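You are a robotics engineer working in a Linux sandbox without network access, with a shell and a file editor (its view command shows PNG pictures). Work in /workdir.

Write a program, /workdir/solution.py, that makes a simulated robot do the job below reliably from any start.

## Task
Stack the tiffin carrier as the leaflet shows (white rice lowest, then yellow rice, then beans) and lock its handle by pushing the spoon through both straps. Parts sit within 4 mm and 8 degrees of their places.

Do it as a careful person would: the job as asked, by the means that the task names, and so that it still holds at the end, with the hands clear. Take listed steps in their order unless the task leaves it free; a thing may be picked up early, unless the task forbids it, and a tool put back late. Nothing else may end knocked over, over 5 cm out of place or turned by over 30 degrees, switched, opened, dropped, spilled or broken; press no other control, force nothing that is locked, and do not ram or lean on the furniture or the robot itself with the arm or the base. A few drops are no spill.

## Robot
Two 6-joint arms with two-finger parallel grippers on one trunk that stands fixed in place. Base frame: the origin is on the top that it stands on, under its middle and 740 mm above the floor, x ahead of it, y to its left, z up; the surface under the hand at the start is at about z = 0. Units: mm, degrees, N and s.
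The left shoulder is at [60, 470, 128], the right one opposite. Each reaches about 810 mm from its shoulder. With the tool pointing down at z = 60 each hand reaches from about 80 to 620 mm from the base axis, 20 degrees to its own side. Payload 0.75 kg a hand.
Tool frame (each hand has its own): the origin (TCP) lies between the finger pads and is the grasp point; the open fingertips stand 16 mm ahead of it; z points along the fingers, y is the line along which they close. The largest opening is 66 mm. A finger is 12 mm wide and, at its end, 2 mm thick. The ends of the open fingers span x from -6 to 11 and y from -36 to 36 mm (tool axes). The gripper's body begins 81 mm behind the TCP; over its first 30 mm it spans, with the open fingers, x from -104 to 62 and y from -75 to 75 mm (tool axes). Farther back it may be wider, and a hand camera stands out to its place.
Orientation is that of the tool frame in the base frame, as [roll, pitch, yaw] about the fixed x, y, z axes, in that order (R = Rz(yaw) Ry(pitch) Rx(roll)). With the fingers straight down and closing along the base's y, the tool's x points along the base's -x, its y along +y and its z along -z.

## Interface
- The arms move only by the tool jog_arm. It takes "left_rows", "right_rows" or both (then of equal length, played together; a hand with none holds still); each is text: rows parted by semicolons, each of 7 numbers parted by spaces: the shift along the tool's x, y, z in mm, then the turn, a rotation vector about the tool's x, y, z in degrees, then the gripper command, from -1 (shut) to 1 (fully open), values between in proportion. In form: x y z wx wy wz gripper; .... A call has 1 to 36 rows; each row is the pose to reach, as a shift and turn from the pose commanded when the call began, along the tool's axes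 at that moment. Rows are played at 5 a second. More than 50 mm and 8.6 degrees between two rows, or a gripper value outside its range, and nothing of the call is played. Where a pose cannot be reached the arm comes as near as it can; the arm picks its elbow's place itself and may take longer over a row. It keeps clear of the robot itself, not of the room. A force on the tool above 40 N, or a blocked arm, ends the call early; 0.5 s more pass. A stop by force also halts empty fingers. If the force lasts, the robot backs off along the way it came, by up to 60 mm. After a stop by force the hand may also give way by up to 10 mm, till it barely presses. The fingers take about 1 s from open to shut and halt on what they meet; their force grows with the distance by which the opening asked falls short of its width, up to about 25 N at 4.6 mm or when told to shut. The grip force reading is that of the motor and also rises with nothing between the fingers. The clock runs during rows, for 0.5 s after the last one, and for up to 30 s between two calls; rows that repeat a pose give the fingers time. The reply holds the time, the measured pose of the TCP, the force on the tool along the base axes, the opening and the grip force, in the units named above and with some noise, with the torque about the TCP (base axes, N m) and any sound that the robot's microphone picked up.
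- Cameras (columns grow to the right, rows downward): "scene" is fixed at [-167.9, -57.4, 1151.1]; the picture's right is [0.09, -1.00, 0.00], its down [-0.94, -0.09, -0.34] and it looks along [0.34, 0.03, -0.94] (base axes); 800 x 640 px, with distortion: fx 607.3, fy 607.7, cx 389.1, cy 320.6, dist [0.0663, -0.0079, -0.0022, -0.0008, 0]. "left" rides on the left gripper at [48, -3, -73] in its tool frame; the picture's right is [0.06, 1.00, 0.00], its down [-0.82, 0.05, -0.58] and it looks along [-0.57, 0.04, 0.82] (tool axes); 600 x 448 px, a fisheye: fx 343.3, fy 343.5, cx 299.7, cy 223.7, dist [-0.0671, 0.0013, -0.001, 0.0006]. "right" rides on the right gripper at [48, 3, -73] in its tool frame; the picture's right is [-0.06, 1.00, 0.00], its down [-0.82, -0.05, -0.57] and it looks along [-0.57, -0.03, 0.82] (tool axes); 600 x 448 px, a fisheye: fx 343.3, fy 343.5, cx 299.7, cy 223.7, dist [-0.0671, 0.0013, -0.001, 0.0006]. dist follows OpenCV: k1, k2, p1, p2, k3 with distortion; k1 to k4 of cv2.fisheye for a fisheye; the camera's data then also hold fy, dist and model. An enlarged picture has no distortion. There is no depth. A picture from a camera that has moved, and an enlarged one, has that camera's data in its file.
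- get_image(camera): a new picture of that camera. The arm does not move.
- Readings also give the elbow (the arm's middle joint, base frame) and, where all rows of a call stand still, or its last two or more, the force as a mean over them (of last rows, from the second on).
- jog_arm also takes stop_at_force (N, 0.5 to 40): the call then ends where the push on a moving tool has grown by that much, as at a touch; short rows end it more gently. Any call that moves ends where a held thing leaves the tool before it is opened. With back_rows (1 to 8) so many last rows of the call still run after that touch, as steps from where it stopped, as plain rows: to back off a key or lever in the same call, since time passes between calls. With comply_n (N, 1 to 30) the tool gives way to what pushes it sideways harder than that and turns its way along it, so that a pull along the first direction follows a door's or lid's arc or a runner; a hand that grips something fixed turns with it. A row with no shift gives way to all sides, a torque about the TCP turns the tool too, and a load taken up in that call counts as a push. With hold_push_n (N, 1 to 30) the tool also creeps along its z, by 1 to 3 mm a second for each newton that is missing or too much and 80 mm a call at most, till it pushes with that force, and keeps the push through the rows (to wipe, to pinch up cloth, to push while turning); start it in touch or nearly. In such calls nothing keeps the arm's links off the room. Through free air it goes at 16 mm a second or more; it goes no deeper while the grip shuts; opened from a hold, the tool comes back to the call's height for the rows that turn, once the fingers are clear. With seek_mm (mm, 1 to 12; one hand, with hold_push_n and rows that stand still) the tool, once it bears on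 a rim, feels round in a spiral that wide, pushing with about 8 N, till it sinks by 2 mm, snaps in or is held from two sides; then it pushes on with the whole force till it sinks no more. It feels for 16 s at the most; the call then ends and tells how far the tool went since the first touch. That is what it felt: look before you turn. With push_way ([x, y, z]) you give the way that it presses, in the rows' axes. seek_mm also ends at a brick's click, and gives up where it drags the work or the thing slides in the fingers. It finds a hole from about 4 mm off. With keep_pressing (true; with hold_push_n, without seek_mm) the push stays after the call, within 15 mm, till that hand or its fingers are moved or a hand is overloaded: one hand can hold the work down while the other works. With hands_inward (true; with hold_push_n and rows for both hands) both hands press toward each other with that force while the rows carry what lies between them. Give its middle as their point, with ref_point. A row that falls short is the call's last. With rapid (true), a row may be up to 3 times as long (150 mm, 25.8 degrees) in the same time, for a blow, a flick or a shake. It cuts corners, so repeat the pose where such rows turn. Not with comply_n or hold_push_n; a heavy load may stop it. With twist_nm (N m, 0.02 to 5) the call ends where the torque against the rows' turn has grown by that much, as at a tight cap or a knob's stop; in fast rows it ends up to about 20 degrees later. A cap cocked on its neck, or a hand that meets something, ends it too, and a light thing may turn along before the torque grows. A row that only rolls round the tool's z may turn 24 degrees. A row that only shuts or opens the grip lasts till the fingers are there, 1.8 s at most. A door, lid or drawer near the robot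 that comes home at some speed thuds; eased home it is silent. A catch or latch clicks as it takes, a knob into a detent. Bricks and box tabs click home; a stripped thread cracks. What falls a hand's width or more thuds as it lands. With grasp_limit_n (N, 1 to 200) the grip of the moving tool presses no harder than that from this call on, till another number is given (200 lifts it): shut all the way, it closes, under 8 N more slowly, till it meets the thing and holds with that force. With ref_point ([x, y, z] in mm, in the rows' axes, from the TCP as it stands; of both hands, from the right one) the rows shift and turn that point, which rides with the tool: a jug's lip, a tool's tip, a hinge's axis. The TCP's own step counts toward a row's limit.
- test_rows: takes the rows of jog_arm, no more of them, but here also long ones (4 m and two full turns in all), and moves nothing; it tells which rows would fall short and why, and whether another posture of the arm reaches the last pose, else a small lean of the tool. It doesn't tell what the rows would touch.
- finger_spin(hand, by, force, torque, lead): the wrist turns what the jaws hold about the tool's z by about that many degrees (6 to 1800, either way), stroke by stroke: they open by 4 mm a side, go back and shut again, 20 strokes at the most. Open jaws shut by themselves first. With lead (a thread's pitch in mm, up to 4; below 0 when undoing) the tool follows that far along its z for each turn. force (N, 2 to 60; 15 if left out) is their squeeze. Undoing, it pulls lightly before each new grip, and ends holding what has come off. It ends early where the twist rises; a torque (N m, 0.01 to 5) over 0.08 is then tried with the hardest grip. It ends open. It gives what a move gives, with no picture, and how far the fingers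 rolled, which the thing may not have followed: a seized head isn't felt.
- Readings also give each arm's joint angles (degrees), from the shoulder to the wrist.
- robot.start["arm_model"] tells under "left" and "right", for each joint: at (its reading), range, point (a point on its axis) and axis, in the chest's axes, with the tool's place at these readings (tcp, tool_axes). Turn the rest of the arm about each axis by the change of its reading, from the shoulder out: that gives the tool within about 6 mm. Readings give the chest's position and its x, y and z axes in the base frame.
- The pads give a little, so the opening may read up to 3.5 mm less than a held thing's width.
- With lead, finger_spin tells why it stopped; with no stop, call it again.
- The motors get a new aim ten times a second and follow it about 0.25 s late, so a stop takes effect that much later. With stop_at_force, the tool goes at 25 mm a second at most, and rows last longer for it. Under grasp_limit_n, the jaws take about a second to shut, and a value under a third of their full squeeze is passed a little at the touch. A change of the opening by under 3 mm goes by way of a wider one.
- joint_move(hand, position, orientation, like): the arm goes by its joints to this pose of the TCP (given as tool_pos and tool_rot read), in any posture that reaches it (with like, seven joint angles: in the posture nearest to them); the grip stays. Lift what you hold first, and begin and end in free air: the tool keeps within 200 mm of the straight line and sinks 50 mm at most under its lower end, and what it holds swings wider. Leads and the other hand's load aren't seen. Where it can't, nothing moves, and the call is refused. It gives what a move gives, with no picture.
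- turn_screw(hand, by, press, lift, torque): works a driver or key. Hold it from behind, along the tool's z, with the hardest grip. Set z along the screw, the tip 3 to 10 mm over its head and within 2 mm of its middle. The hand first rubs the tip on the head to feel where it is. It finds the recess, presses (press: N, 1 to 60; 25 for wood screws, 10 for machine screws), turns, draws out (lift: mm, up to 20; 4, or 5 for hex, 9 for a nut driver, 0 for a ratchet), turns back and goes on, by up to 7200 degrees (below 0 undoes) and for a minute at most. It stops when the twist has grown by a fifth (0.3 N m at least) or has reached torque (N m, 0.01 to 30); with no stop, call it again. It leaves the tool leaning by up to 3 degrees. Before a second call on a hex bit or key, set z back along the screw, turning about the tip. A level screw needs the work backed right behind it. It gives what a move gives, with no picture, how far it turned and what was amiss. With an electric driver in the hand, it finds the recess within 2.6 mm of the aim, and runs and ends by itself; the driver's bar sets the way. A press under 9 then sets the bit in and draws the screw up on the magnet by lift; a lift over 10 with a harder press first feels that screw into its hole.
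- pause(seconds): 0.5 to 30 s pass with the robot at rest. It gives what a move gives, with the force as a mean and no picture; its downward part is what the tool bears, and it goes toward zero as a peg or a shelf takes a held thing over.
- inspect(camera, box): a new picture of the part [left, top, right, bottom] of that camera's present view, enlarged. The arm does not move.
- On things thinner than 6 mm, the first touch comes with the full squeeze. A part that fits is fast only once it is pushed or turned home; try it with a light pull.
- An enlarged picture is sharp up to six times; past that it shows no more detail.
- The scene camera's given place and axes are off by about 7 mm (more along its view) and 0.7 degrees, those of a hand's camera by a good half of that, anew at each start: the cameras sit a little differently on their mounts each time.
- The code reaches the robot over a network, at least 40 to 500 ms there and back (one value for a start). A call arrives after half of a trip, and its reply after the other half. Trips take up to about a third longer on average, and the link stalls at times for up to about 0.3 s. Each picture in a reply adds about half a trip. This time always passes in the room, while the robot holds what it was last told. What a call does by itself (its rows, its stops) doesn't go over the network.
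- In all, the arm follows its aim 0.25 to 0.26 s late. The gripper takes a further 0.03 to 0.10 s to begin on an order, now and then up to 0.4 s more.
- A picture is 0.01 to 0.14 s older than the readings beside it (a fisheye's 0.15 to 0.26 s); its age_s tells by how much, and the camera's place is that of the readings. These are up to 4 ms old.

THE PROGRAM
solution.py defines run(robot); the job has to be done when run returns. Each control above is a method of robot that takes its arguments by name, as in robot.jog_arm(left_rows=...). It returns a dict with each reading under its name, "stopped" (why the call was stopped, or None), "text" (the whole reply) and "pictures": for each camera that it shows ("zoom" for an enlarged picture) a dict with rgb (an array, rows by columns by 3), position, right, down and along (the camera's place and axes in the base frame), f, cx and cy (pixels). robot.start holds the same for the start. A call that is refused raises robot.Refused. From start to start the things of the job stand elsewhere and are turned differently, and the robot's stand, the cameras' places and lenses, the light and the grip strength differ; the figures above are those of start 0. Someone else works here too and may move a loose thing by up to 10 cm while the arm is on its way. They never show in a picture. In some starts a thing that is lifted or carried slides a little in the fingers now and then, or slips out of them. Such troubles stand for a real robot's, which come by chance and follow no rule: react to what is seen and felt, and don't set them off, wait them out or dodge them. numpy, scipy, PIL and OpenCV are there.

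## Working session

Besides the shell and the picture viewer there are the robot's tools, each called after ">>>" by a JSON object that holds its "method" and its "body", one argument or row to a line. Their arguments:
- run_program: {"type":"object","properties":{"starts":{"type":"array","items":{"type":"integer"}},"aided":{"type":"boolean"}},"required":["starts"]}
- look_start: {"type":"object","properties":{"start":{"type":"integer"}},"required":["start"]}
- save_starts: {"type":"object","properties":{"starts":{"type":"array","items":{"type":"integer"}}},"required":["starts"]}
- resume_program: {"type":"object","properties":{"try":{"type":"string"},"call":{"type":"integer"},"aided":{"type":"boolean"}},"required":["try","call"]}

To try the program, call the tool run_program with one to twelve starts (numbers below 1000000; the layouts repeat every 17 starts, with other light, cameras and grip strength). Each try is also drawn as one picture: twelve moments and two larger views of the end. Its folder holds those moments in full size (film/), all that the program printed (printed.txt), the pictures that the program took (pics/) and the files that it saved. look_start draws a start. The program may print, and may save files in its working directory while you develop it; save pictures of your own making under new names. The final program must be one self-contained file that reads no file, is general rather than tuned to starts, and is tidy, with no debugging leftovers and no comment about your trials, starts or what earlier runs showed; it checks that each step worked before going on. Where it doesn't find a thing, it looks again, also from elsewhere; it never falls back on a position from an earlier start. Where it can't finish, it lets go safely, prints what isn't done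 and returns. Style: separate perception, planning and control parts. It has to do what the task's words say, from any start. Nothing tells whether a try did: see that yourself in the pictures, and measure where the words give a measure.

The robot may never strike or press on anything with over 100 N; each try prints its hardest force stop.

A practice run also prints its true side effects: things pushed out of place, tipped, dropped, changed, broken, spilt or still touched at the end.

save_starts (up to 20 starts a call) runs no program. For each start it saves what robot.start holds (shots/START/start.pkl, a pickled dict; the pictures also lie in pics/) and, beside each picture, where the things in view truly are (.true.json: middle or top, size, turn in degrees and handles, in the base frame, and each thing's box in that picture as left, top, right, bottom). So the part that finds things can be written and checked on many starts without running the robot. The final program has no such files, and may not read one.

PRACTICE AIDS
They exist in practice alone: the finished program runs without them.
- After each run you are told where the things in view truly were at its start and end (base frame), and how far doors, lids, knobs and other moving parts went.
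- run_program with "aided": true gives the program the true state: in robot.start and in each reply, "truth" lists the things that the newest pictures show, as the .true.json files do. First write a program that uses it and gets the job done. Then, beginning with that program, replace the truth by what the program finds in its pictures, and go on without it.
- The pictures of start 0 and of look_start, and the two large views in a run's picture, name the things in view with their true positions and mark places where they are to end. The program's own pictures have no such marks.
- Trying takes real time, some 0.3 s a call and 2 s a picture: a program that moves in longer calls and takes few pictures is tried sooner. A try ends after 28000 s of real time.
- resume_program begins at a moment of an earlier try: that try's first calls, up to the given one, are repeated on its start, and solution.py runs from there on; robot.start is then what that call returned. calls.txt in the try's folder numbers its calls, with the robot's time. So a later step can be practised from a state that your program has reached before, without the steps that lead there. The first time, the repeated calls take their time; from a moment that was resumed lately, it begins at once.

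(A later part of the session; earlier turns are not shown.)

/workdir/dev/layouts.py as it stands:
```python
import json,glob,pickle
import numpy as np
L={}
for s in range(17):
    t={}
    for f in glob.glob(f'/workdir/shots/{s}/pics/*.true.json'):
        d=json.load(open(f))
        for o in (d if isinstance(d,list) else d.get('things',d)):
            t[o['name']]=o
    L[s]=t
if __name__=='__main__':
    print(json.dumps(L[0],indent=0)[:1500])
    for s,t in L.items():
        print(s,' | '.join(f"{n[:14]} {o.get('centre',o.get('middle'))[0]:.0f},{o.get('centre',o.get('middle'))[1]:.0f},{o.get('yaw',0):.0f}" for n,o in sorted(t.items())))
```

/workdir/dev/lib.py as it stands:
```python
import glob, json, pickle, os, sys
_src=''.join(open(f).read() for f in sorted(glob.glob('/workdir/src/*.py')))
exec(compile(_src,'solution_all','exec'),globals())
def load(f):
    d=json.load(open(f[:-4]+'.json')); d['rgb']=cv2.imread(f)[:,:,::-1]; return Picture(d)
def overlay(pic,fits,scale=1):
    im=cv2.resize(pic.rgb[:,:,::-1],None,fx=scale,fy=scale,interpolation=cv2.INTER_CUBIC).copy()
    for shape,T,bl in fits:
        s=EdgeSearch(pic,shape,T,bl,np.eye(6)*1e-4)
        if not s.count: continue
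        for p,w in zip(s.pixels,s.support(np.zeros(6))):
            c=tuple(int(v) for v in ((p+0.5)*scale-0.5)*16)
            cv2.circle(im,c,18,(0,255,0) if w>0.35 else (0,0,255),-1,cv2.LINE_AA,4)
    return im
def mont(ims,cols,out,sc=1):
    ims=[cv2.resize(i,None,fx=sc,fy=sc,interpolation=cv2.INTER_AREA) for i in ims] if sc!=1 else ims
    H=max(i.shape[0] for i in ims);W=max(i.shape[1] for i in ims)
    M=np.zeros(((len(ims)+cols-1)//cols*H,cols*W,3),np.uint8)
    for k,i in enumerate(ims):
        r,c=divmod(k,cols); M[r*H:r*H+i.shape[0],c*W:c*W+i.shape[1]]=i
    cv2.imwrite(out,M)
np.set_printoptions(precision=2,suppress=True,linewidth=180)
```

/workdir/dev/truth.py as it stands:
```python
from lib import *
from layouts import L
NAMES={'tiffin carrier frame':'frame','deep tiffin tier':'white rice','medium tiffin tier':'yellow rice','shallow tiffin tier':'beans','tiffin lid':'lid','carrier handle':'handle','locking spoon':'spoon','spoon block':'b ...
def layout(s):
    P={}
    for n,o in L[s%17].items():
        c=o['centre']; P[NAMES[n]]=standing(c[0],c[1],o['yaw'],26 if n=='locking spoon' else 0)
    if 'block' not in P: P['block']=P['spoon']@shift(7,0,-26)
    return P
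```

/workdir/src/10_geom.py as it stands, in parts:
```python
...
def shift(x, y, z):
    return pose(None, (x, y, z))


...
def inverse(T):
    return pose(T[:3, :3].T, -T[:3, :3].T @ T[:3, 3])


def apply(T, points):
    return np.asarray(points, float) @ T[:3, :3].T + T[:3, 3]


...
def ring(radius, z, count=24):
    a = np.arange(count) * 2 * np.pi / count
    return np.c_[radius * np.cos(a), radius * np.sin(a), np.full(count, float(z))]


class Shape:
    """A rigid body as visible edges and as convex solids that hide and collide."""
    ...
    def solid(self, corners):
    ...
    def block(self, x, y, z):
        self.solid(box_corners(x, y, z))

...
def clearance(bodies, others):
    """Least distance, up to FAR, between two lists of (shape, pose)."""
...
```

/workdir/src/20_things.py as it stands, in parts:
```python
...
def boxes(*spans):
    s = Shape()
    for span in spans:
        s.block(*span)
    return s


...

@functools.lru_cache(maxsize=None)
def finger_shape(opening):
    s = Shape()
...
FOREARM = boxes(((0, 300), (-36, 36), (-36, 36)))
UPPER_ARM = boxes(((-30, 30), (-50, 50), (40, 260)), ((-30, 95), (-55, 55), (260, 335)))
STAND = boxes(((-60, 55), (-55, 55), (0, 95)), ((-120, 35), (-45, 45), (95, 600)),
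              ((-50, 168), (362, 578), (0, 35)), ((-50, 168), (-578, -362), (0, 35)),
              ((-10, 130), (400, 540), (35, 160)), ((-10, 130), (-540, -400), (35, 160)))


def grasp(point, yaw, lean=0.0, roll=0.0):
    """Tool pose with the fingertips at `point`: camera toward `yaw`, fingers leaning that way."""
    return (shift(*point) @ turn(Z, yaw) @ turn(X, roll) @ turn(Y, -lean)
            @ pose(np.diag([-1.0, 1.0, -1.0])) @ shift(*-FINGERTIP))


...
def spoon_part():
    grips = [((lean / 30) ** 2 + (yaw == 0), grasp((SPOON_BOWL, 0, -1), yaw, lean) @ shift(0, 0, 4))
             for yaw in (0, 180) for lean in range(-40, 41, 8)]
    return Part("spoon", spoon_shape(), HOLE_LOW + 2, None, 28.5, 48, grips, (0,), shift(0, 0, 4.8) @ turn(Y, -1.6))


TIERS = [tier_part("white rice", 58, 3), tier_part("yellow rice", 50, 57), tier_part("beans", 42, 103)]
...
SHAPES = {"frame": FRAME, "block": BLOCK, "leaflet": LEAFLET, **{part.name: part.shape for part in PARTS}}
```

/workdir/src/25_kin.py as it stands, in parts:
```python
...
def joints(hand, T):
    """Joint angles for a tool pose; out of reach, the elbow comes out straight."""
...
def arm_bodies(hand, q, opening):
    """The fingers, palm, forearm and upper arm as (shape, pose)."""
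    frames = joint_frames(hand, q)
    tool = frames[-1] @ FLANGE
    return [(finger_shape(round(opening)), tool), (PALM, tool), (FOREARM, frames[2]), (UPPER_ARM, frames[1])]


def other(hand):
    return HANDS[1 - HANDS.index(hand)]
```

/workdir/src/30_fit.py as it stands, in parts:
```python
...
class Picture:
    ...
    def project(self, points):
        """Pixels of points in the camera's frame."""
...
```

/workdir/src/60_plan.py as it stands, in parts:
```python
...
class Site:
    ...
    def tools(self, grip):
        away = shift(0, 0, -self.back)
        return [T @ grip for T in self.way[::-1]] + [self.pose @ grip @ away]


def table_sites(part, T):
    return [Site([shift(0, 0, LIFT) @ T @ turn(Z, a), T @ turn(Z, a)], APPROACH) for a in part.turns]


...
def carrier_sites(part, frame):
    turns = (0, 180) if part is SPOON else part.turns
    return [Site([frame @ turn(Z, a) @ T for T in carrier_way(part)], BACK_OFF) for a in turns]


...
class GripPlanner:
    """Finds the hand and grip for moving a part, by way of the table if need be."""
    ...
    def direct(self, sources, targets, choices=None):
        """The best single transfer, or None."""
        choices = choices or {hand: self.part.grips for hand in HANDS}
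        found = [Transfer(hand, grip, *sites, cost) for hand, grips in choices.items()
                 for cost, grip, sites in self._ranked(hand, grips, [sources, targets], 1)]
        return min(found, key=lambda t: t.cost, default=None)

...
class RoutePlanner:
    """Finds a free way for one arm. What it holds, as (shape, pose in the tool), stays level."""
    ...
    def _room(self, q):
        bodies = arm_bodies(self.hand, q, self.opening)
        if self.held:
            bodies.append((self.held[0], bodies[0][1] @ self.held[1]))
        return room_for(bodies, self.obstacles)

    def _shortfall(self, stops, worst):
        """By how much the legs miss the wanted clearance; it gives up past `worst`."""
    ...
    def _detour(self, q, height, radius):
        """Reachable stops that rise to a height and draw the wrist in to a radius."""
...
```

```bash
cd /workdir; python3 - <<'E'
s=open('src/20_things.py').read()
s=s.replace("UPPER_ARM = boxes(((-30, 30), (-50, 50), (40, 260)),","UPPER_ARM = boxes(((-30, 30), (-50, 50), (150, 260)),")
s=s.replace("((-10, 130), (400, 540), (35, 160)), ((-10, 130), (-540, -400), (35, 160)))","((0, 115), (412, 528), (35, 150)), ((0, 115), (-528, -412), (35, 150)))")
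open('src/20_things.py','w').write(s)
E
cd dev; (timeout 550 python3 t_plan.py 0 1 2 3 4 5 6 7 8 > /tmp/a.txt 2>&1 &  timeout 550 python3 t_plan.py 9 10 11 12 13 14 15 16 > /tmp/b.txt 2>&1; wait); cat /tmp/a.txt /tmp/b.txt
```

```text
0 11s whi:r c0.3 tilt0 m36/21 r5 | yel:r c4.0 tilt32 m14/45 r4 | bea:r c0.0 tilt0 m31/24 r4 | lid:r c1.9 tilt0 m30/22 r4 | han:l c0.9 tilt24 m33/21 r4 | spo:- RELAY NONE
1 18s whi:l c1.4 tilt0 m24/6 r5 | yel:l c0.9 tilt0 m37/9 r3 | bea:l c0.2 tilt8 m29/22 r3 | lid:r c6.9 tilt40 m27/13 RELAY r c2.7 tilt0 m42/30[270.   0.] then l c2.7 tilt8 m24/13 r4 | han:l c0.5 tilt11 m30/14 r4 | spo:- RELAY NONE
2 13s whi:l c1.1 tilt0 m14/16 r5 | yel:l c0.2 tilt0 m28/18 r3 | bea:l c0.0 tilt0 m38/20 r4 | lid:l c3.6 tilt16 m16/24 r4 | han:l c0.1 tilt8 m25/24 r3 | spo:- RELAY r c1.2 tilt16 m19/27[270.   0.] then l c0.5 tilt8 m38/43 r6
3 39s whi:r c4.6 tilt32 m17/14 RELAY r c3.0 tilt0 m48/36[220. -50.] then l c4.3 tilt32 m34/24 r5 | yel:l c3.6 tilt24 m40/11 r4 | bea:l c1.9 tilt24 m32/17 r4 | lid:r c4.3 tilt24 m30/16 RELAY r c3.8 tilt0 m41/47[ 270. -100.] then r c4.3 tilt24 m28/16 r4 | han:l c2.8 tilt33 m13/20 r4 | spo:r c2.4 tilt0 m18/36 r3
4 30s whi:l c3.6 tilt0 m18/4 NOROUTE | yel:l c0.8 tilt0 m46/10 r4 | bea:l c0.2 tilt8 m33/23 r4 | lid:r c4.5 tilt24 m30/17 RELAY r c2.4 tilt0 m23/43[220. -50.] then l c2.5 tilt8 m23/17 r5 | han:l c0.4 tilt11 m27/17 r4 | spo:- RELAY r c0.4 tilt0 m26/37[220.  50.] then l c0.5 tilt8 m23/41 r5
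5 55s whi:r c4.3 tilt32 m42/20 RELAY r c0.4 tilt0 m50/52[170. -50.] then l c0.4 tilt0 m36/17 r5 | yel:l c0.2 tilt0 m46/18 r4 | bea:l c0.0 tilt0 m35/20 r4 | lid:r c4.2 tilt24 m28/24 RELAY r c2.4 tilt0 m38/50[ 170. -100.] then l c2.4 tilt8 m19/33 r4 | han:l c0.1 tilt8 m41/28 r4 | spo:r c0.5 tilt8 m19/34 r2
6 30s whi:- RELAY l c1.2 tilt24 m16/41[120. 150.] then l c0.5 tilt0 m37/15 r4 | yel:l c0.3 tilt0 m37/16 r5 | bea:l c0.1 tilt0 m31/19 r4 | lid:- RELAY r c2.0 tilt0 m34/25[320.   0.] then l c2.0 tilt0 m23/18 r5 | han:l c1.2 tilt22 m19/19 r4 | spo:- RELAY NONE
7 23s whi:l c3.4 tilt0 m40/1 r5 | yel:l c1.5 tilt0 m35/6 r3 | bea:l c0.2 tilt8 m22/19 r5 | lid:r c4.9 tilt24 m33/10 RELAY r c3.0 tilt0 m35/24[220.  50.] then l c3.1 tilt8 m41/12 r4 | han:l c0.6 tilt16 m31/16 r4 | spo:r c0.5 tilt8 m22/43 r2
8 21s whi:l c3.9 tilt8 m19/26 NOROUTE | yel:l c0.2 tilt0 m42/23 r4 | bea:l c0.0 tilt0 m34/25 r4 | lid:- RELAY r c1.9 tilt0 m29/26[320.   0.] then l c1.9 tilt0 m23/27 NOROUTE | han:l c0.0 tilt0 m33/22 r5 | spo:r c1.0 tilt16 m19/45 r3
9 23s whi:r c0.8 tilt0 m48/12 r4 | yel:- RELAY l c0.4 tilt0 m25/32[270. -50.] then r c0.4 tilt0 m32/14 r5 | bea:l c6.8 tilt40 m48/7 RELAY l c0.1 tilt0 m43/35[220. -50.] then r c0.2 tilt0 m32/16 r5 | lid:r c2.6 tilt8 m32/19 r5 | han:r c0.6 tilt18 m19/25 r5 | spo:r c0.5 tilt8 m28/28 r5
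10 11s whi:l c2.2 tilt0 m22/18 NOROUTE | yel:l c0.2 tilt0 m28/19 r3 | bea:l c2.6 tilt24 m15/50 r4 | lid:r c3.6 tilt16 m41/16 r5 | han:l c0.1 tilt0 m45/18 r5 | spo:r c0.5 tilt8 m29/44 r2
11 36s whi:l c0.5 tilt0 m23/23 r3 | yel:l c0.2 tilt0 m45/25 r4 | bea:l c0.0 tilt0 m32/26 r4 | lid:l c7.2 tilt40 m9/54 RELAY r c1.9 tilt0 m46/24[220.  50.] then l c1.9 tilt0 m40/27 r4 | han:l c0.0 tilt0 m47/22 r4 | spo:- RELAY r c0.4 tilt0 m33/28[320.  50.] then l c0.5 tilt8 m30/37 r4
12 14s whi:l c0.6 tilt0 m31/15 r5 | yel:l c0.3 tilt0 m49/17 r5 | bea:l c0.0 tilt0 m46/19 r5 | lid:r c1.9 tilt0 m26/19 r5 | han:l c0.2 tilt8 m34/20 r5 | spo:r c1.5 tilt8 m39/9 r3
13 41s whi:l c5.9 tilt40 m18/7 RELAY r c4.0 tilt0 m49/38[370. -50.] then l c5.8 tilt40 m29/7 NOROUTE | yel:l c11.7 tilt40 m32/2 RELAY l c3.8 tilt0 m34/36[520. 350.] then l c5.6 tilt40 m27/10 r4 | bea:l c4.3 tilt40 m12/18 RELAY l c2.1 tilt0 m47/47[370. 100.] then l c3.7 tilt32 m41/12 r4 | lid:- RELAY r c5.2 tilt0 m40/25[320.   0.] then l c6.5 tilt40 m31/18 r4 | han:l c3.9 tilt33 m8/9 r3 | spo:- RELAY r c2.4 tilt32 m21/35[ 370. -100.] then l c0.6 tilt16 m26/42 r4
14 28s whi:l c0.6 tilt0 m22/21 r3 | yel:l c0.2 tilt0 m26/22 r3 | bea:l c0.0 tilt0 m31/24 r4 | lid:r c4.4 tilt24 m28/20 RELAY r c1.9 tilt0 m37/46[170. -50.] then l c1.9 tilt0 m25/22 r5 | han:l c0.1 tilt0 m31/17 r5 | spo:- RELAY NONE
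15 31s whi:l c0.3 tilt0 m24/22 r4 | yel:l c1.1 tilt0 m25/26 r4 | bea:l c0.0 tilt0 m23/27 r5 | lid:r c6.5 tilt40 m23/28 RELAY r c1.9 tilt0 m29/24[220.  50.] then l c1.9 tilt0 m40/30 r5 | han:l c0.0 tilt0 m41/25 r4 | spo:- RELAY NONE
16 29s whi:r c5.7 tilt40 m44/10 RELAY r c3.0 tilt0 m46/32[ 120. -200.] then l c4.8 tilt40 m20/27 NOROUTE | yel:l c3.5 tilt24 m43/12 r4 | bea:l c2.1 tilt16 m15/8 r5 | lid:r c4.1 tilt24 m25/23 RELAY r c3.6 tilt0 m41/34[220.   0.] then r c4.1 tilt24 m32/23 r5 | han:l c1.7 tilt29 m28/16 r3 | spo:r c0.5 tilt8 m32/47 r2
```

```bash
cd /workdir/dev; cat > t_why.py <<'E'
from truth import *
for s in (0,1,6,14,15,2,4):
    P=layout(s); part=SPOON
    ob={n:(SHAPES[n],T) for n,T in P.items() if n not in('spoon','block')}; ob['stand']=(STAND,np.eye(4))
    print('layout',s)
    site=table_sites(part,P['spoon'])[0]
    for c,g in part.grips:
        qs=[joints('right',T) for T in site.tools(g)]
        m=min(map(joint_margin,qs))
        cl=min((clearance(arm_bodies('right',q,48),[o]),n) for q in qs for n,o in ob.items())
        if s in (0,1,6) or (m>0): print(f'  c{c:.1f}',qs[0].round(),qs[-1].round(),f'm{m:.0f}',f'{cl[0]:.0f}',cl[1])
E
python3 t_why.py | head -130
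```

```text
layout 0
  c2.8 [-37. -50.  87.  43.  69.  58.] [-77. -53.  75.  24. 100.  37.] m-9 -40 stand
  c2.1 [ -8. -56.  84.  37.  57.  89.] [-54. -64.  73.  28.  97.  61.] m-6 -38 stand
  c1.6 [ 16. -53.  81.  24.  49. 118.] [-13. -67.  70.  24.  82. 101.] m-3 -38 stand
  c1.3 [ 30. -47.  77.  12.  47. 139.] [ 20. -61.  66.  12.  73. 134.] m1 -36 stand
  c1.1 [ 39. -39.  72.   4.  50. 152.] [ 36. -51.  62.   4.  73. 151.] m6 -30 stand
  c1.0 [ 44. -32.  68.   0.  54. 160.] [ 44. -41.  57.   0.  74. 160.] m2 -18 stand
  c1.1 [ 47. -24.  64.  -3.  58. 165.] [ 48. -32.  52.  -2.  77. 165.] m-3 -7 stand
  c1.3 [ 50. -17.  59.  -4.  63. 168.] [ 51. -23.  48.  -4.  81. 168.] m-6 -6 stand
  c1.6 [ 52. -10.  55.  -5.  68. 171.] [ 53. -14.  43.  -4.  85. 171.] m-9 -6 stand
  c2.1 [ 53.  -3.  51.  -6.  73. 172.] [ 55.  -5.  38.  -5.  89. 172.] m-10 -6 stand
  c2.8 [ 54.   4.  47.  -7.  78. 174.] [ 56.   3.  34.  -5.  93. 173.] m-12 -6 stand
  c1.8 [54.  5. 47. -6. 78. -6.] [56.  4. 33. -5. 93. -7.] m27 -7 stand
  c1.1 [53. -2. 51. -6. 73. -7.] [55. -4. 38. -5. 88. -8.] m27 -7 stand
  c0.6 [52. -8. 55. -5. 68. -9.] [ 53. -13.  42.  -4.  84.  -9.] m23 -7 stand
  c0.3 [ 50. -16.  59.  -4.  62. -11.] [ 52. -22.  47.  -3.  80. -11.] m19 -7 stand
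  c0.1 [ 48. -23.  63.  -3.  58. -14.] [ 49. -31.  52.  -2.  77. -14.] m15 -6 stand
  c0.0 [ 45. -30.  67.   0.  53. -19.] [ 45. -40.  56.   0.  74. -19.] m11 -6 stand
  c0.1 [ 40. -38.  72.   4.  49. -27.] [ 37. -50.  61.   4.  72. -28.] m6 -5 stand
  c0.3 [ 32. -45.  76.  12.  47. -39.] [ 23. -59.  65.  11.  72. -44.] m2 -11 stand
  c0.6 [ 19. -52.  80.  23.  47. -59.] [ -8. -66.  69.  23.  80. -75.] m-2 -17 stand
  c1.1 [ -3. -56.  84.  37.  55. -87.] [ -50.  -65.   73.   29.   96. -114.] m-6 -27 stand
  c1.8 [ -32.  -52.   87.   44.   68. -118.] [ -75.  -55.   75.   26.  101. -141.] m-9 -36 stand
layout 1
  c2.8 [ -2. -10.  66.  43.  60.  37.] [-15. -18.  57.  32.  79.  40.] m12 -5 stand
  c2.1 [  6. -16.  66.  38.  56.  49.] [ -7. -25.  57.  29.  76.  52.] m12 -4 stand
  c1.6 [ 15. -21.  66.  31.  52.  64.] [  4. -31.  57.  24.  73.  65.] m12 -4 stand
  c1.3 [ 24. -23.  65.  21.  49.  80.] [ 17. -34.  55.  17.  70.  81.] m13 -3 stand
  c1.1 [ 34. -23.  63.  10.  48.  98.] [ 31. -34.  54.   8.  69.  98.] m15 -3 stand
  c1.0 [ 44. -22.  61.   0.  50. 114.] [ 44. -32.  52.   0.  70. 114.] m17 -2 stand
  c1.1 [ 52. -18.  59.  -8.  54. 127.] [ 55. -27.  49.  -7.  73. 127.] m19 -1 stand
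  c1.3 [ 59. -14.  57. -15.  58. 138.] [ 63. -21.  46. -12.  76. 137.] m21 -0 stand
  c1.6 [ 64.  -8.  54. -19.  63. 146.] [ 69. -14.  43. -16.  80. 145.] m16 1 stand
  c2.1 [ 69.  -3.  51. -22.  68. 152.] [ 74.  -7.  40. -18.  84. 150.] m10 1 stand
  c2.8 [ 72.   3.  48. -24.  73. 157.] [ 78.   1.  37. -20.  88. 155.] m5 1 stand
  c1.8 [ 73.   4.  48. -24.  73. -23.] [ 78.   2.  36. -20.  88. -25.] m30 1 stand
  c1.1 [ 69.  -2.  51. -22.  68. -27.] [ 75.  -6.  39. -18.  84. -29.] m27 1 stand
  c0.6 [ 65.  -8.  54. -19.  63. -33.] [ 70. -13.  43. -15.  80. -35.] m24 2 stand
  c0.3 [ 60. -13.  56. -14.  58. -41.] [ 64. -20.  46. -12.  76. -42.] m22 1 stand
  c0.1 [ 53. -18.  59.  -8.  53. -52.] [ 56. -26.  49.  -7.  72. -52.] m19 -0 stand
  c0.0 [ 45. -21.  61.   0.  50. -65.] [ 45. -31.  51.   0.  70. -65.] m17 -1 stand
  c0.1 [ 36. -23.  63.  10.  48. -81.] [ 33. -34.  54.   8.  69. -80.] m15 -2 stand
  c0.3 [ 26. -23.  65.  21.  49. -98.] [ 19. -34.  55.  17.  70. -97.] m13 -3 stand
  c0.6 [  16.  -21.   66.   31.   52. -115.] [   6.  -31.   57.   24.   73. -113.] m12 -3 stand
  c1.1 [   7.  -17.   66.   39.   56. -129.] [  -5.  -26.   57.   30.   76. -127.] m12 -3 stand
  c1.8 [  -1.  -11.   66.   44.   60. -142.] [ -14.  -19.   57.   33.   79. -138.] m12 -4 stand
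layout 6
  c2.8 [-57. -15.  70.  37.  64.  32.] [-70. -22.  60.  27.  83.  34.] m8 -17 stand
  c2.1 [-48. -23.  71.  34.  61.  44.] [-61. -30.  60.  25.  82.  44.] m7 -17 stand
  c1.6 [-38. -29.  71.  28.  57.  59.] [-50. -38.  60.  22.  79.  58.] m7 -12 stand
  c1.3 [-26. -32.  70.  20.  54.  76.] [-35. -42.  60.  16.  76.  75.] m8 -7 stand
  c1.1 [-13. -33.  69.  10.  52.  95.] [-17. -43.  58.   8.  74.  94.] m9 -2 stand
  c1.0 [ -1. -31.  68.   0.  53. 113.] [ -1. -41.  57.   0.  74. 113.] m10 -1 stand
  c1.1 [ 10. -27.  66.  -8.  56. 128.] [ 13. -35.  54.  -7.  76. 129.] m12 1 stand
  c1.3 [ 18. -21.  63. -14.  60. 140.] [ 23. -29.  52. -11.  79. 140.] m15 1 stand
  c1.6 [ 24. -15.  61. -18.  64. 149.] [ 30. -21.  49. -14.  82. 148.] m13 2 stand
  c2.1 [ 29.  -9.  58. -20.  68. 155.] [ 35. -13.  46. -16.  85. 154.] m7 2 stand
  c2.8 [ 33.  -2.  55. -22.  73. 160.] [ 38.  -5.  43. -17.  88. 158.] m2 3 stand
  c1.8 [ 33.  -1.  55. -22.  72. -20.] [ 39.  -4.  42. -17.  88. -21.] m23 3 stand
  c1.1 [ 30.  -7.  57. -20.  68. -24.] [ 35. -12.  46. -16.  85. -25.] m21 2 stand
  c0.6 [ 25. -14.  60. -17.  64. -31.] [ 30. -20.  49. -14.  81. -31.] m18 2 stand
  c0.3 [ 19. -20.  63. -14.  59. -39.] [ 24. -28.  52. -11.  78. -39.] m15 1 stand
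  c0.1 [ 11. -26.  65.  -8.  56. -50.] [ 14. -35.  54.  -6.  76. -50.] m13 1 stand
  c0.0 [  1. -30.  67.   0.  53. -65.] [  1. -40.  56.   0.  74. -65.] m11 0 stand
  c0.1 [-11. -33.  69.  10.  52. -83.] [-15. -43.  58.   8.  74. -83.] m9 -2 stand
  c0.3 [ -23.  -32.   70.   20.   54. -102.] [ -33.  -42.   60.   16.   76. -103.] m8 -6 stand
  c0.6 [ -36.  -29.   71.   28.   57. -119.] [ -48.  -38.   60.   22.   79. -121.] m7 -11 stand
  c1.1 [ -47.  -24.   71.   34.   61. -134.] [ -60.  -31.   60.   26.   82. -135.] m7 -16 stand
  c1.8 [ -55.  -16.   71.   37.   65. -147.] [ -69.  -23.   60.   27.   84. -145.] m7 -18 stand
layout 14
  c2.8 [-18.  -4.  59.  33.  67.  29.] [-27.  -9.  48.  26.  83.  31.] m19 13 stand
  c2.1 [-13. -10.  60.  30.  62.  37.] [-21. -17.  50.  23.  80.  39.] m18 12 stand
  c1.6 [ -6. -16.  62.  25.  58.  47.] [-14. -24.  52.  20.  77.  48.] m16 11 stand
  c1.3 [  2. -20.  63.  19.  54.  59.] [ -4. -29.  53.  15.  74.  60.] m15 10 stand
  c1.1 [ 12. -23.  63.  10.  52.  74.] [  8. -33.  53.   8.  72.  74.] m15 9 stand
  c1.0 [ 22. -24.  63.   0.  51.  91.] [ 22. -34.  53.   0.  71.  91.] m15 8 stand
  c1.1 [ 32. -23.  63. -10.  52. 107.] [ 35. -33.  53.  -8.  72. 107.] m15 7 stand
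  c1.3 [ 41. -20.  62. -18.  55. 122.] [ 47. -29.  52. -15.  75. 121.] m16 7 stand
  c1.6 [ 49. -16.  61. -25.  59. 134.] [ 57. -23.  51. -20.  78. 133.] m17 6 stand
  c2.1 [ 56. -10.  60. -29.  63. 143.] [ 64. -16.  49. -23.  81. 142.] m18 6 stand
  c2.8 [ 61.  -4.  58. -32.  68. 151.] [ 70.  -9.  47. -25.  84. 149.] m11 2 stand
  c1.8 [ 62.  -3.  58. -32.  68. -28.] [ 70.  -8.  47. -25.  84. -30.] m20 -0 stand
  c1.1 [ 57.  -9.  59. -29.  63. -35.] [ 65. -15.  49. -23.  81. -37.] m19 4 stand
  c0.6 [ 51. -15.  61. -24.  59. -45.] [ 58. -22.  51. -19.  77. -46.] m17 6 stand
  c0.3 [ 43. -20.  62. -18.  55. -57.] [ 49. -28.  52. -15.  74. -57.] m16 6 stand
  c0.1 [ 34. -23.  63. -10.  52. -71.] [ 37. -32.  53.  -8.  72. -71.] m15 7 stand
  c0.0 [ 24. -24.  63.   0.  51. -87.] [ 24. -34.  53.   0.  71. -87.] m15 8 stand
  c0.1 [  13.  -24.   63.   10.   52. -104.] [  10.  -33.   53.    8.   72. -104.] m15 9 stand
  c0.3 [   4.  -21.   63.   19.   55. -119.] [  -3.  -30.   53.   15.   74. -119.] m15 9 stand
  c0.6 [  -5.  -17.   62.   25.   58. -132.] [ -13.  -24.   52.   20.   77. -131.] m16 10 stand
  c1.1 [ -12.  -11.   61.   30.   63. -142.] [ -20.  -17.   50.   24.   81. -140.] m17 11 stand
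  c1.8 [ -17.   -5.   59.   33.   67. -150.] [ -26.  -10.   49.   26.   84. -148.] m12 12 stand
layout 15
  c1.1 [  93.  -48.   76.   -6.   56. -140.] [  98.  -59.   64.   -5.   79. -138.] m2 -31 stand
  c1.0 [  83.  -40.   72.    0.   58. -153.] [  83.  -49.   60.    0.   79. -153.] m6 -18 stand
  c1.1 [  78.  -32.   68.    3.   61. -160.] [  76.  -39.   56.    3.   80. -161.] m1 -13 stand
  c1.8 [68.  1. 53.  8. 76.  7.] [66. -1. 40.  6. 91.  8.] m25 -13 stand
  c1.1 [69. -7. 57.  7. 72.  9.] [ 67. -10.  44.   6.  88.   9.] m21 -12 stand
  c0.6 [ 71. -14.  60.   6.  67.  11.] [ 69. -19.  48.   5.  85.  11.] m18 -12 stand
  c0.3 [ 73. -22.  64.   5.  63.  14.] [ 71. -28.  52.   4.  82.  14.] m14 -12 stand
  c0.1 [ 77. -30.  68.   3.  60.  19.] [ 75. -38.  56.   3.  80.  19.] m10 -13 stand
  c0.0 [ 82. -38.  71.   0.  57.  26.] [ 82. -48.  60.   0.  78.  26.] m7 -14 stand
  c0.1 [ 91. -47.  75.  -6.  55.  38.] [ 95. -57.  63.  -5.  78.  40.] m3 -21 stand
layout 2
  c1.8 [89.  5. 47.  1. 78.  1.] [88.  4. 33.  1. 93.  1.] m27 16 stand
  c1.1 [89. -2. 51.  1. 73.  1.] [88. -4. 38.  1. 89.  1.] m27 16 stand
  c0.6 [89. -9. 55.  1. 68.  1.] [ 89. -13.  42.   1.  84.   1.] m23 16 stand
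  c0.3 [ 89. -16.  59.   1.  63.   2.] [ 89. -22.  47.   1.  81.   2.] m19 17 stand
  c0.1 [ 89. -24.  63.   0.  58.   2.] [ 89. -31.  52.   0.  77.   2.] m15 16 stand
  c0.0 [ 90. -31.  68.   0.  54.   3.] [ 90. -41.  57.   0.  74.   3.] m10 13 stand
  c0.1 [ 91. -40.  72.  -1.  49.   4.] [ 91. -52.  62.  -1.  72.   4.] m6 -3 stand
  c0.3 [ 92. -49.  77.  -2.  46.   6.] [ 94. -64.  66.  -2.  72.   8.] m1 -18 stand
layout 4
  c2.8 [-19.   5.  47.  36.  67.  34.] [-27.   0.  38.  30.  82.  37.] m31 45 beans
  c2.1 [-15.  -0.  49.  32.  62.  41.] [-22.  -6.  40.  26.  78.  44.] m29 45 beans
  c1.6 [-10.  -5.  50.  27.  57.  50.] [-16. -12.  41.  22.  74.  52.] m28 45 beans
  c1.3 [-3. -8. 51. 19. 53. 61.] [ -8. -16.  42.  16.  70.  63.] m27 45 beans
  c1.1 [  3. -10.  52.  10.  50.  74.] [  1. -19.  43.   8.  68.  75.] m26 45 beans
  c1.0 [ 11. -11.  52.   0.  49.  88.] [ 11. -21.  44.   0.  67.  88.] m26 45 beans
  c1.1 [ 18. -11.  52. -10.  50. 102.] [ 21. -20.  44.  -9.  68. 101.] m26 45 beans
  c1.3 [ 25.  -9.  52. -20.  52. 115.] [ 30. -17.  43. -16.  70. 114.] m26 45 beans
  c1.6 [ 32.  -6.  51. -28.  56. 127.] [ 39. -13.  42. -23.  73. 125.] m27 44 stand
  c2.1 [ 38.  -2.  50. -33.  61. 136.] [ 45.  -8.  41. -27.  77. 133.] m26 36 stand
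  c2.8 [ 43.   3.  49. -38.  66. 144.] [ 51.  -2.  40. -31.  81. 141.] m18 30 stand
  c1.8 [ 43.   4.  49. -37.  66. -35.] [ 52.  -1.  39. -31.  81. -38.] m29 29 stand
  c1.1 [ 39.  -1.  50. -33.  61. -43.] [ 46.  -7.  41. -27.  77. -46.] m28 36 stand
  c0.6 [ 33.  -5.  51. -27.  56. -52.] [ 40. -13.  42. -22.  73. -54.] m27 43 stand
  c0.3 [ 27.  -9.  52. -20.  52. -63.] [ 31. -17.  43. -16.  70. -65.] m26 45 beans
  c0.1 [ 20. -11.  52. -10.  50. -77.] [ 22. -20.  44.  -9.  68. -77.] m26 45 beans
  c0.0 [ 12. -11.  52.   0.  49. -91.] [ 12. -21.  44.   0.  67. -91.] m26 45 beans
```

```bash
cd /workdir/dev; cat > t_base.py <<'E'
from truth import *
ims=[]
for s in (0,15,6,14):
    p=load(f'/workdir/shots/{s}/pics/000_scene.png'); C=inverse(p.given_pose)
    c=p.project(apply(C,[[100,-450,30]]))[0].astype(int)
    im=cv2.resize(p.rgb[:,:,::-1],None,fx=3,fy=3,interpolation=cv2.INTER_CUBIC)
    im=np.clip((im/255.)**0.6*255,0,255).astype(np.uint8)
    for R,z,col in ((105,0,(0,255,0)),(105,20,(0,255,255)),(65,75,(0,0,255))):
        px=p.project(apply(C,ring(R,z,48)+[60,-470,0]))*3+1
        for u in px: cv2.circle(im,tuple(int(v) for v in u),1,col,-1)
    im=cv2.copyMakeBorder(im,300,300,300,300,cv2.BORDER_CONSTANT)
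    ims.append(im[c[1]*3:c[1]*3+600,c[0]*3:c[0]*3+600])
mont(ims,2,'a.png')
E
python3 t_base.py
```

```text
(no output)
```

View /workdir/dev/a.png

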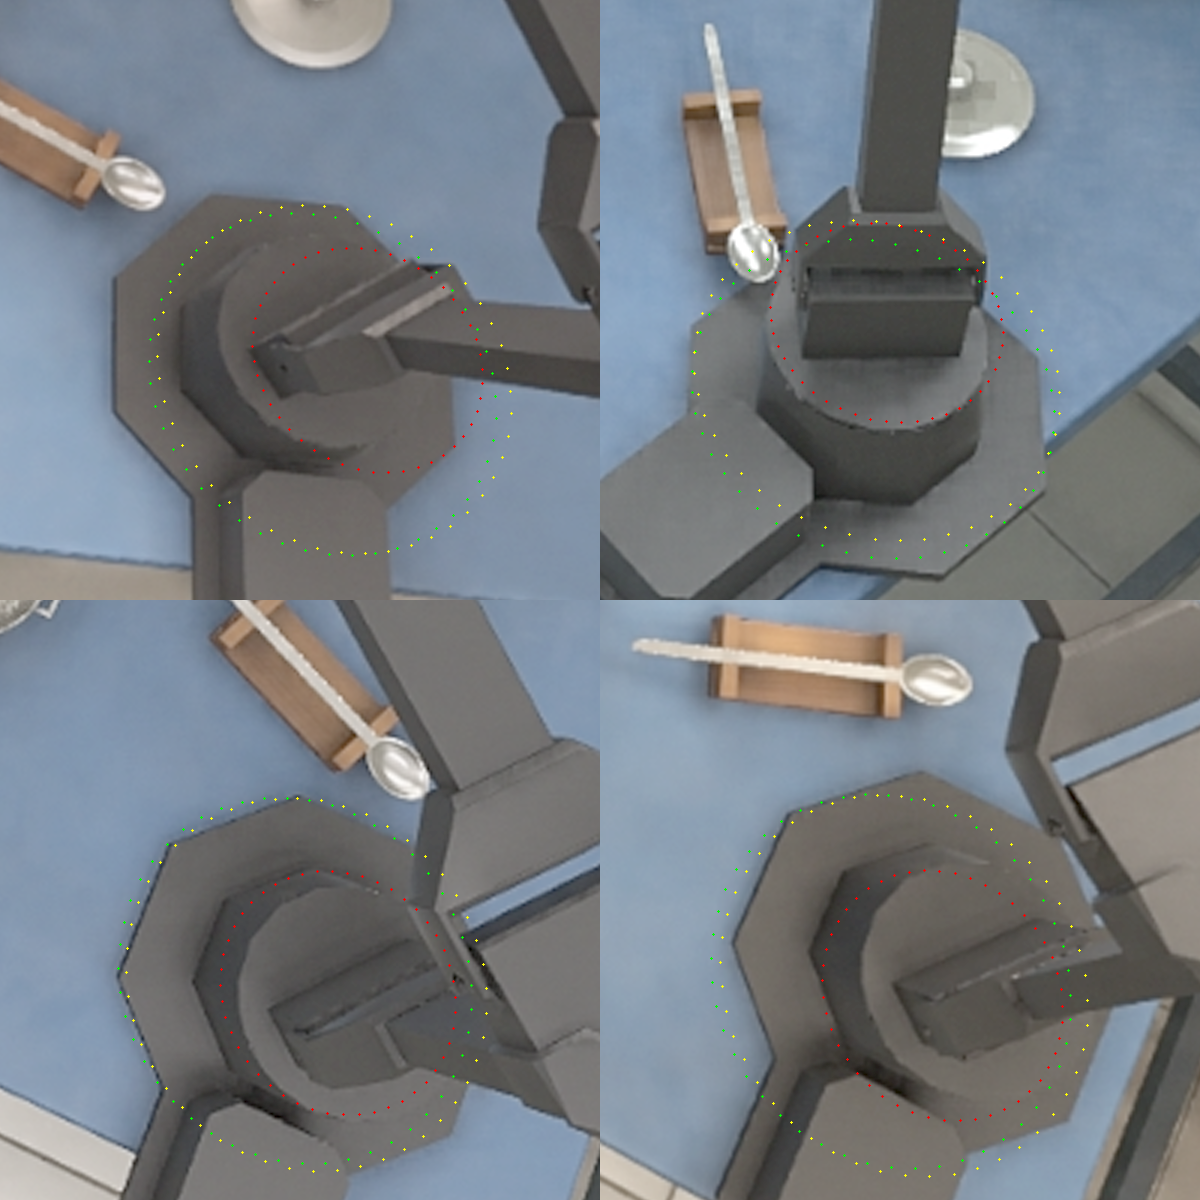

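```bash
cd /workdir; python3 - <<'E'
s=open('src/20_things.py').read()
old=s[s.index("STAND = boxes("):s.index("def grasp(")]
s=s.replace(old,"STAND = stand_shape()\n\n\n")
s=s.replace('''@functools.lru_cache(maxsize=None)
def finger_shape''','''def stand_shape():
    """The mast and the bases of both arms."""
    s = Shape()
    s.solid(np.r_[ring(54, 0, 12), ring(54, 95, 12)])
    s.block((-120, 35), (-45, 45), (95, 600))
    for y in (470, -470):
        for radius, top in ((108, 5), (70, 82), (52, 150)):
            s.solid(np.r_[ring(radius, 0, 12), ring(radius, top, 12)] + (60, y, 0))
    return s


@functools.lru_cache(maxsize=None)
def finger_shape''')
s=s.replace('''    grips = [((lean / 30) ** 2 + (yaw == 0), grasp((SPOON_BOWL, 0, -1), yaw, lean) @ shift(0, 0, 4))
             for yaw in (0, 180) for lean in range(-40, 41, 8)]''','''    grips = [((lean / 30) ** 2 + (yaw == 0), grasp((x, 0, -1), yaw, lean) @ shift(0, 0, 4))
             for x in (SPOON_BOWL, 20) for yaw in (0, 180) for lean in range(-40, 41, 8)]''')
open('src/20_things.py','w').write(s)
E
cd dev; cat > t_route.py <<'E'
from truth import *
def home(h): return joints(h,grasp(SHOULDERS[h]*[1,1,0]+[220,0,300],0))
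for s in (4,8,10):
    P=layout(s); part=TIERS[0]
    obd={n:(SHAPES[n],T) for n,T in P.items() if n!=part.name}; obd['stand']=(STAND,np.eye(4)); ob=list(obd.values())
    t=GripPlanner(part,ob).direct(table_sites(part,P[part.name]),carrier_sites(part,P['frame']))
    rp=RoutePlanner(t.hand,part.width,ob+arm_bodies(other(t.hand),home(other(t.hand)),66),(part.shape,inverse(t.grip)))
    a,b=joints(t.hand,t.source.way[0]@t.grip),joints(t.hand,t.target.way[0]@t.grip)
    print(s,a,b,rp._room(a),rp._room(b))
    for height, radius in itertools.product((220, 290, 350), (700, 420, 330)):
        st=rp._detour(a, height, radius) + rp._detour(b, height, radius)[::-1]
        print(height,radius,len(st),rp._shortfall(st,100),[round(rp._shortfall([x,y],100)) if rp._shortfall([x,y],100)<1e9 else 'inf' for x,y in zip(st,st[1:])])
E
python3 t_route.py
```

```text
4 [-80.83  48.29 -50.88   0.    92.59  23.17] [-50.5   35.2  -60.     0.   114.81 149.5 ] 35.00000000000003 18.000000000000085
220 700 2 16.51600275869343 [17]
220 420 4 29.703756831085883 [3, 30, 0]
220 330 4 14.772411804461981 [15, 2, 0]
290 700 2 16.51600275869343 [17]
290 420 4 15.685436406155105 [5, 0, 0]
290 330 4 14.698461376497576 [15, 2, 0]
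350 700 2 16.51600275869343 [17]
350 420 2 16.51600275869343 [17]
350 330 4 15.208556149415742 [15, 2, 0]
8 [-59.11  46.07 -46.34   7.48  87.42 110.74] [ -48.14    9.49  -18.81   -5.84   93.81 -133.81] 27.204749987638387 17.999999999999943
220 700 2 inf ['inf']
220 420 3 48.00274144222828 [0, 0]
220 330 4 54.9475764614067 [42, 7, 2]
290 700 3 inf ['inf', 0]
290 420 4 14.290313618931556 [15, 0, 0]
290 330 5 29.212421534712526 [30, 0, 0, 0]
350 700 3 inf ['inf', 0]
350 420 3 inf ['inf', 0]
350 330 5 inf [15, 'inf', 0, 0]
10 [-76.59  43.7  -42.36   0.    88.65 -86.59] [-62.7   15.35 -27.51   0.   102.16  -0.7 ] 20.796471449727903 18.000000000000057
220 700 2 51.32916568212963 [51]
220 420 4 33.111782796394365 [9, 14, 0]
220 330 4 34.93917266401413 [17, 7, 3]
290 700 3 43.145160719480884 [43, 0]
290 420 5 20.435834229498717 [20, 0, 0, 0]
290 330 5 27.005416168028525 [27, 0, 0, 0]
350 700 2 51.32916568212963 [51]
350 420 2 51.32916568212963 [51]
350 330 4 20.576299032757454 [21, 0, 0]
```

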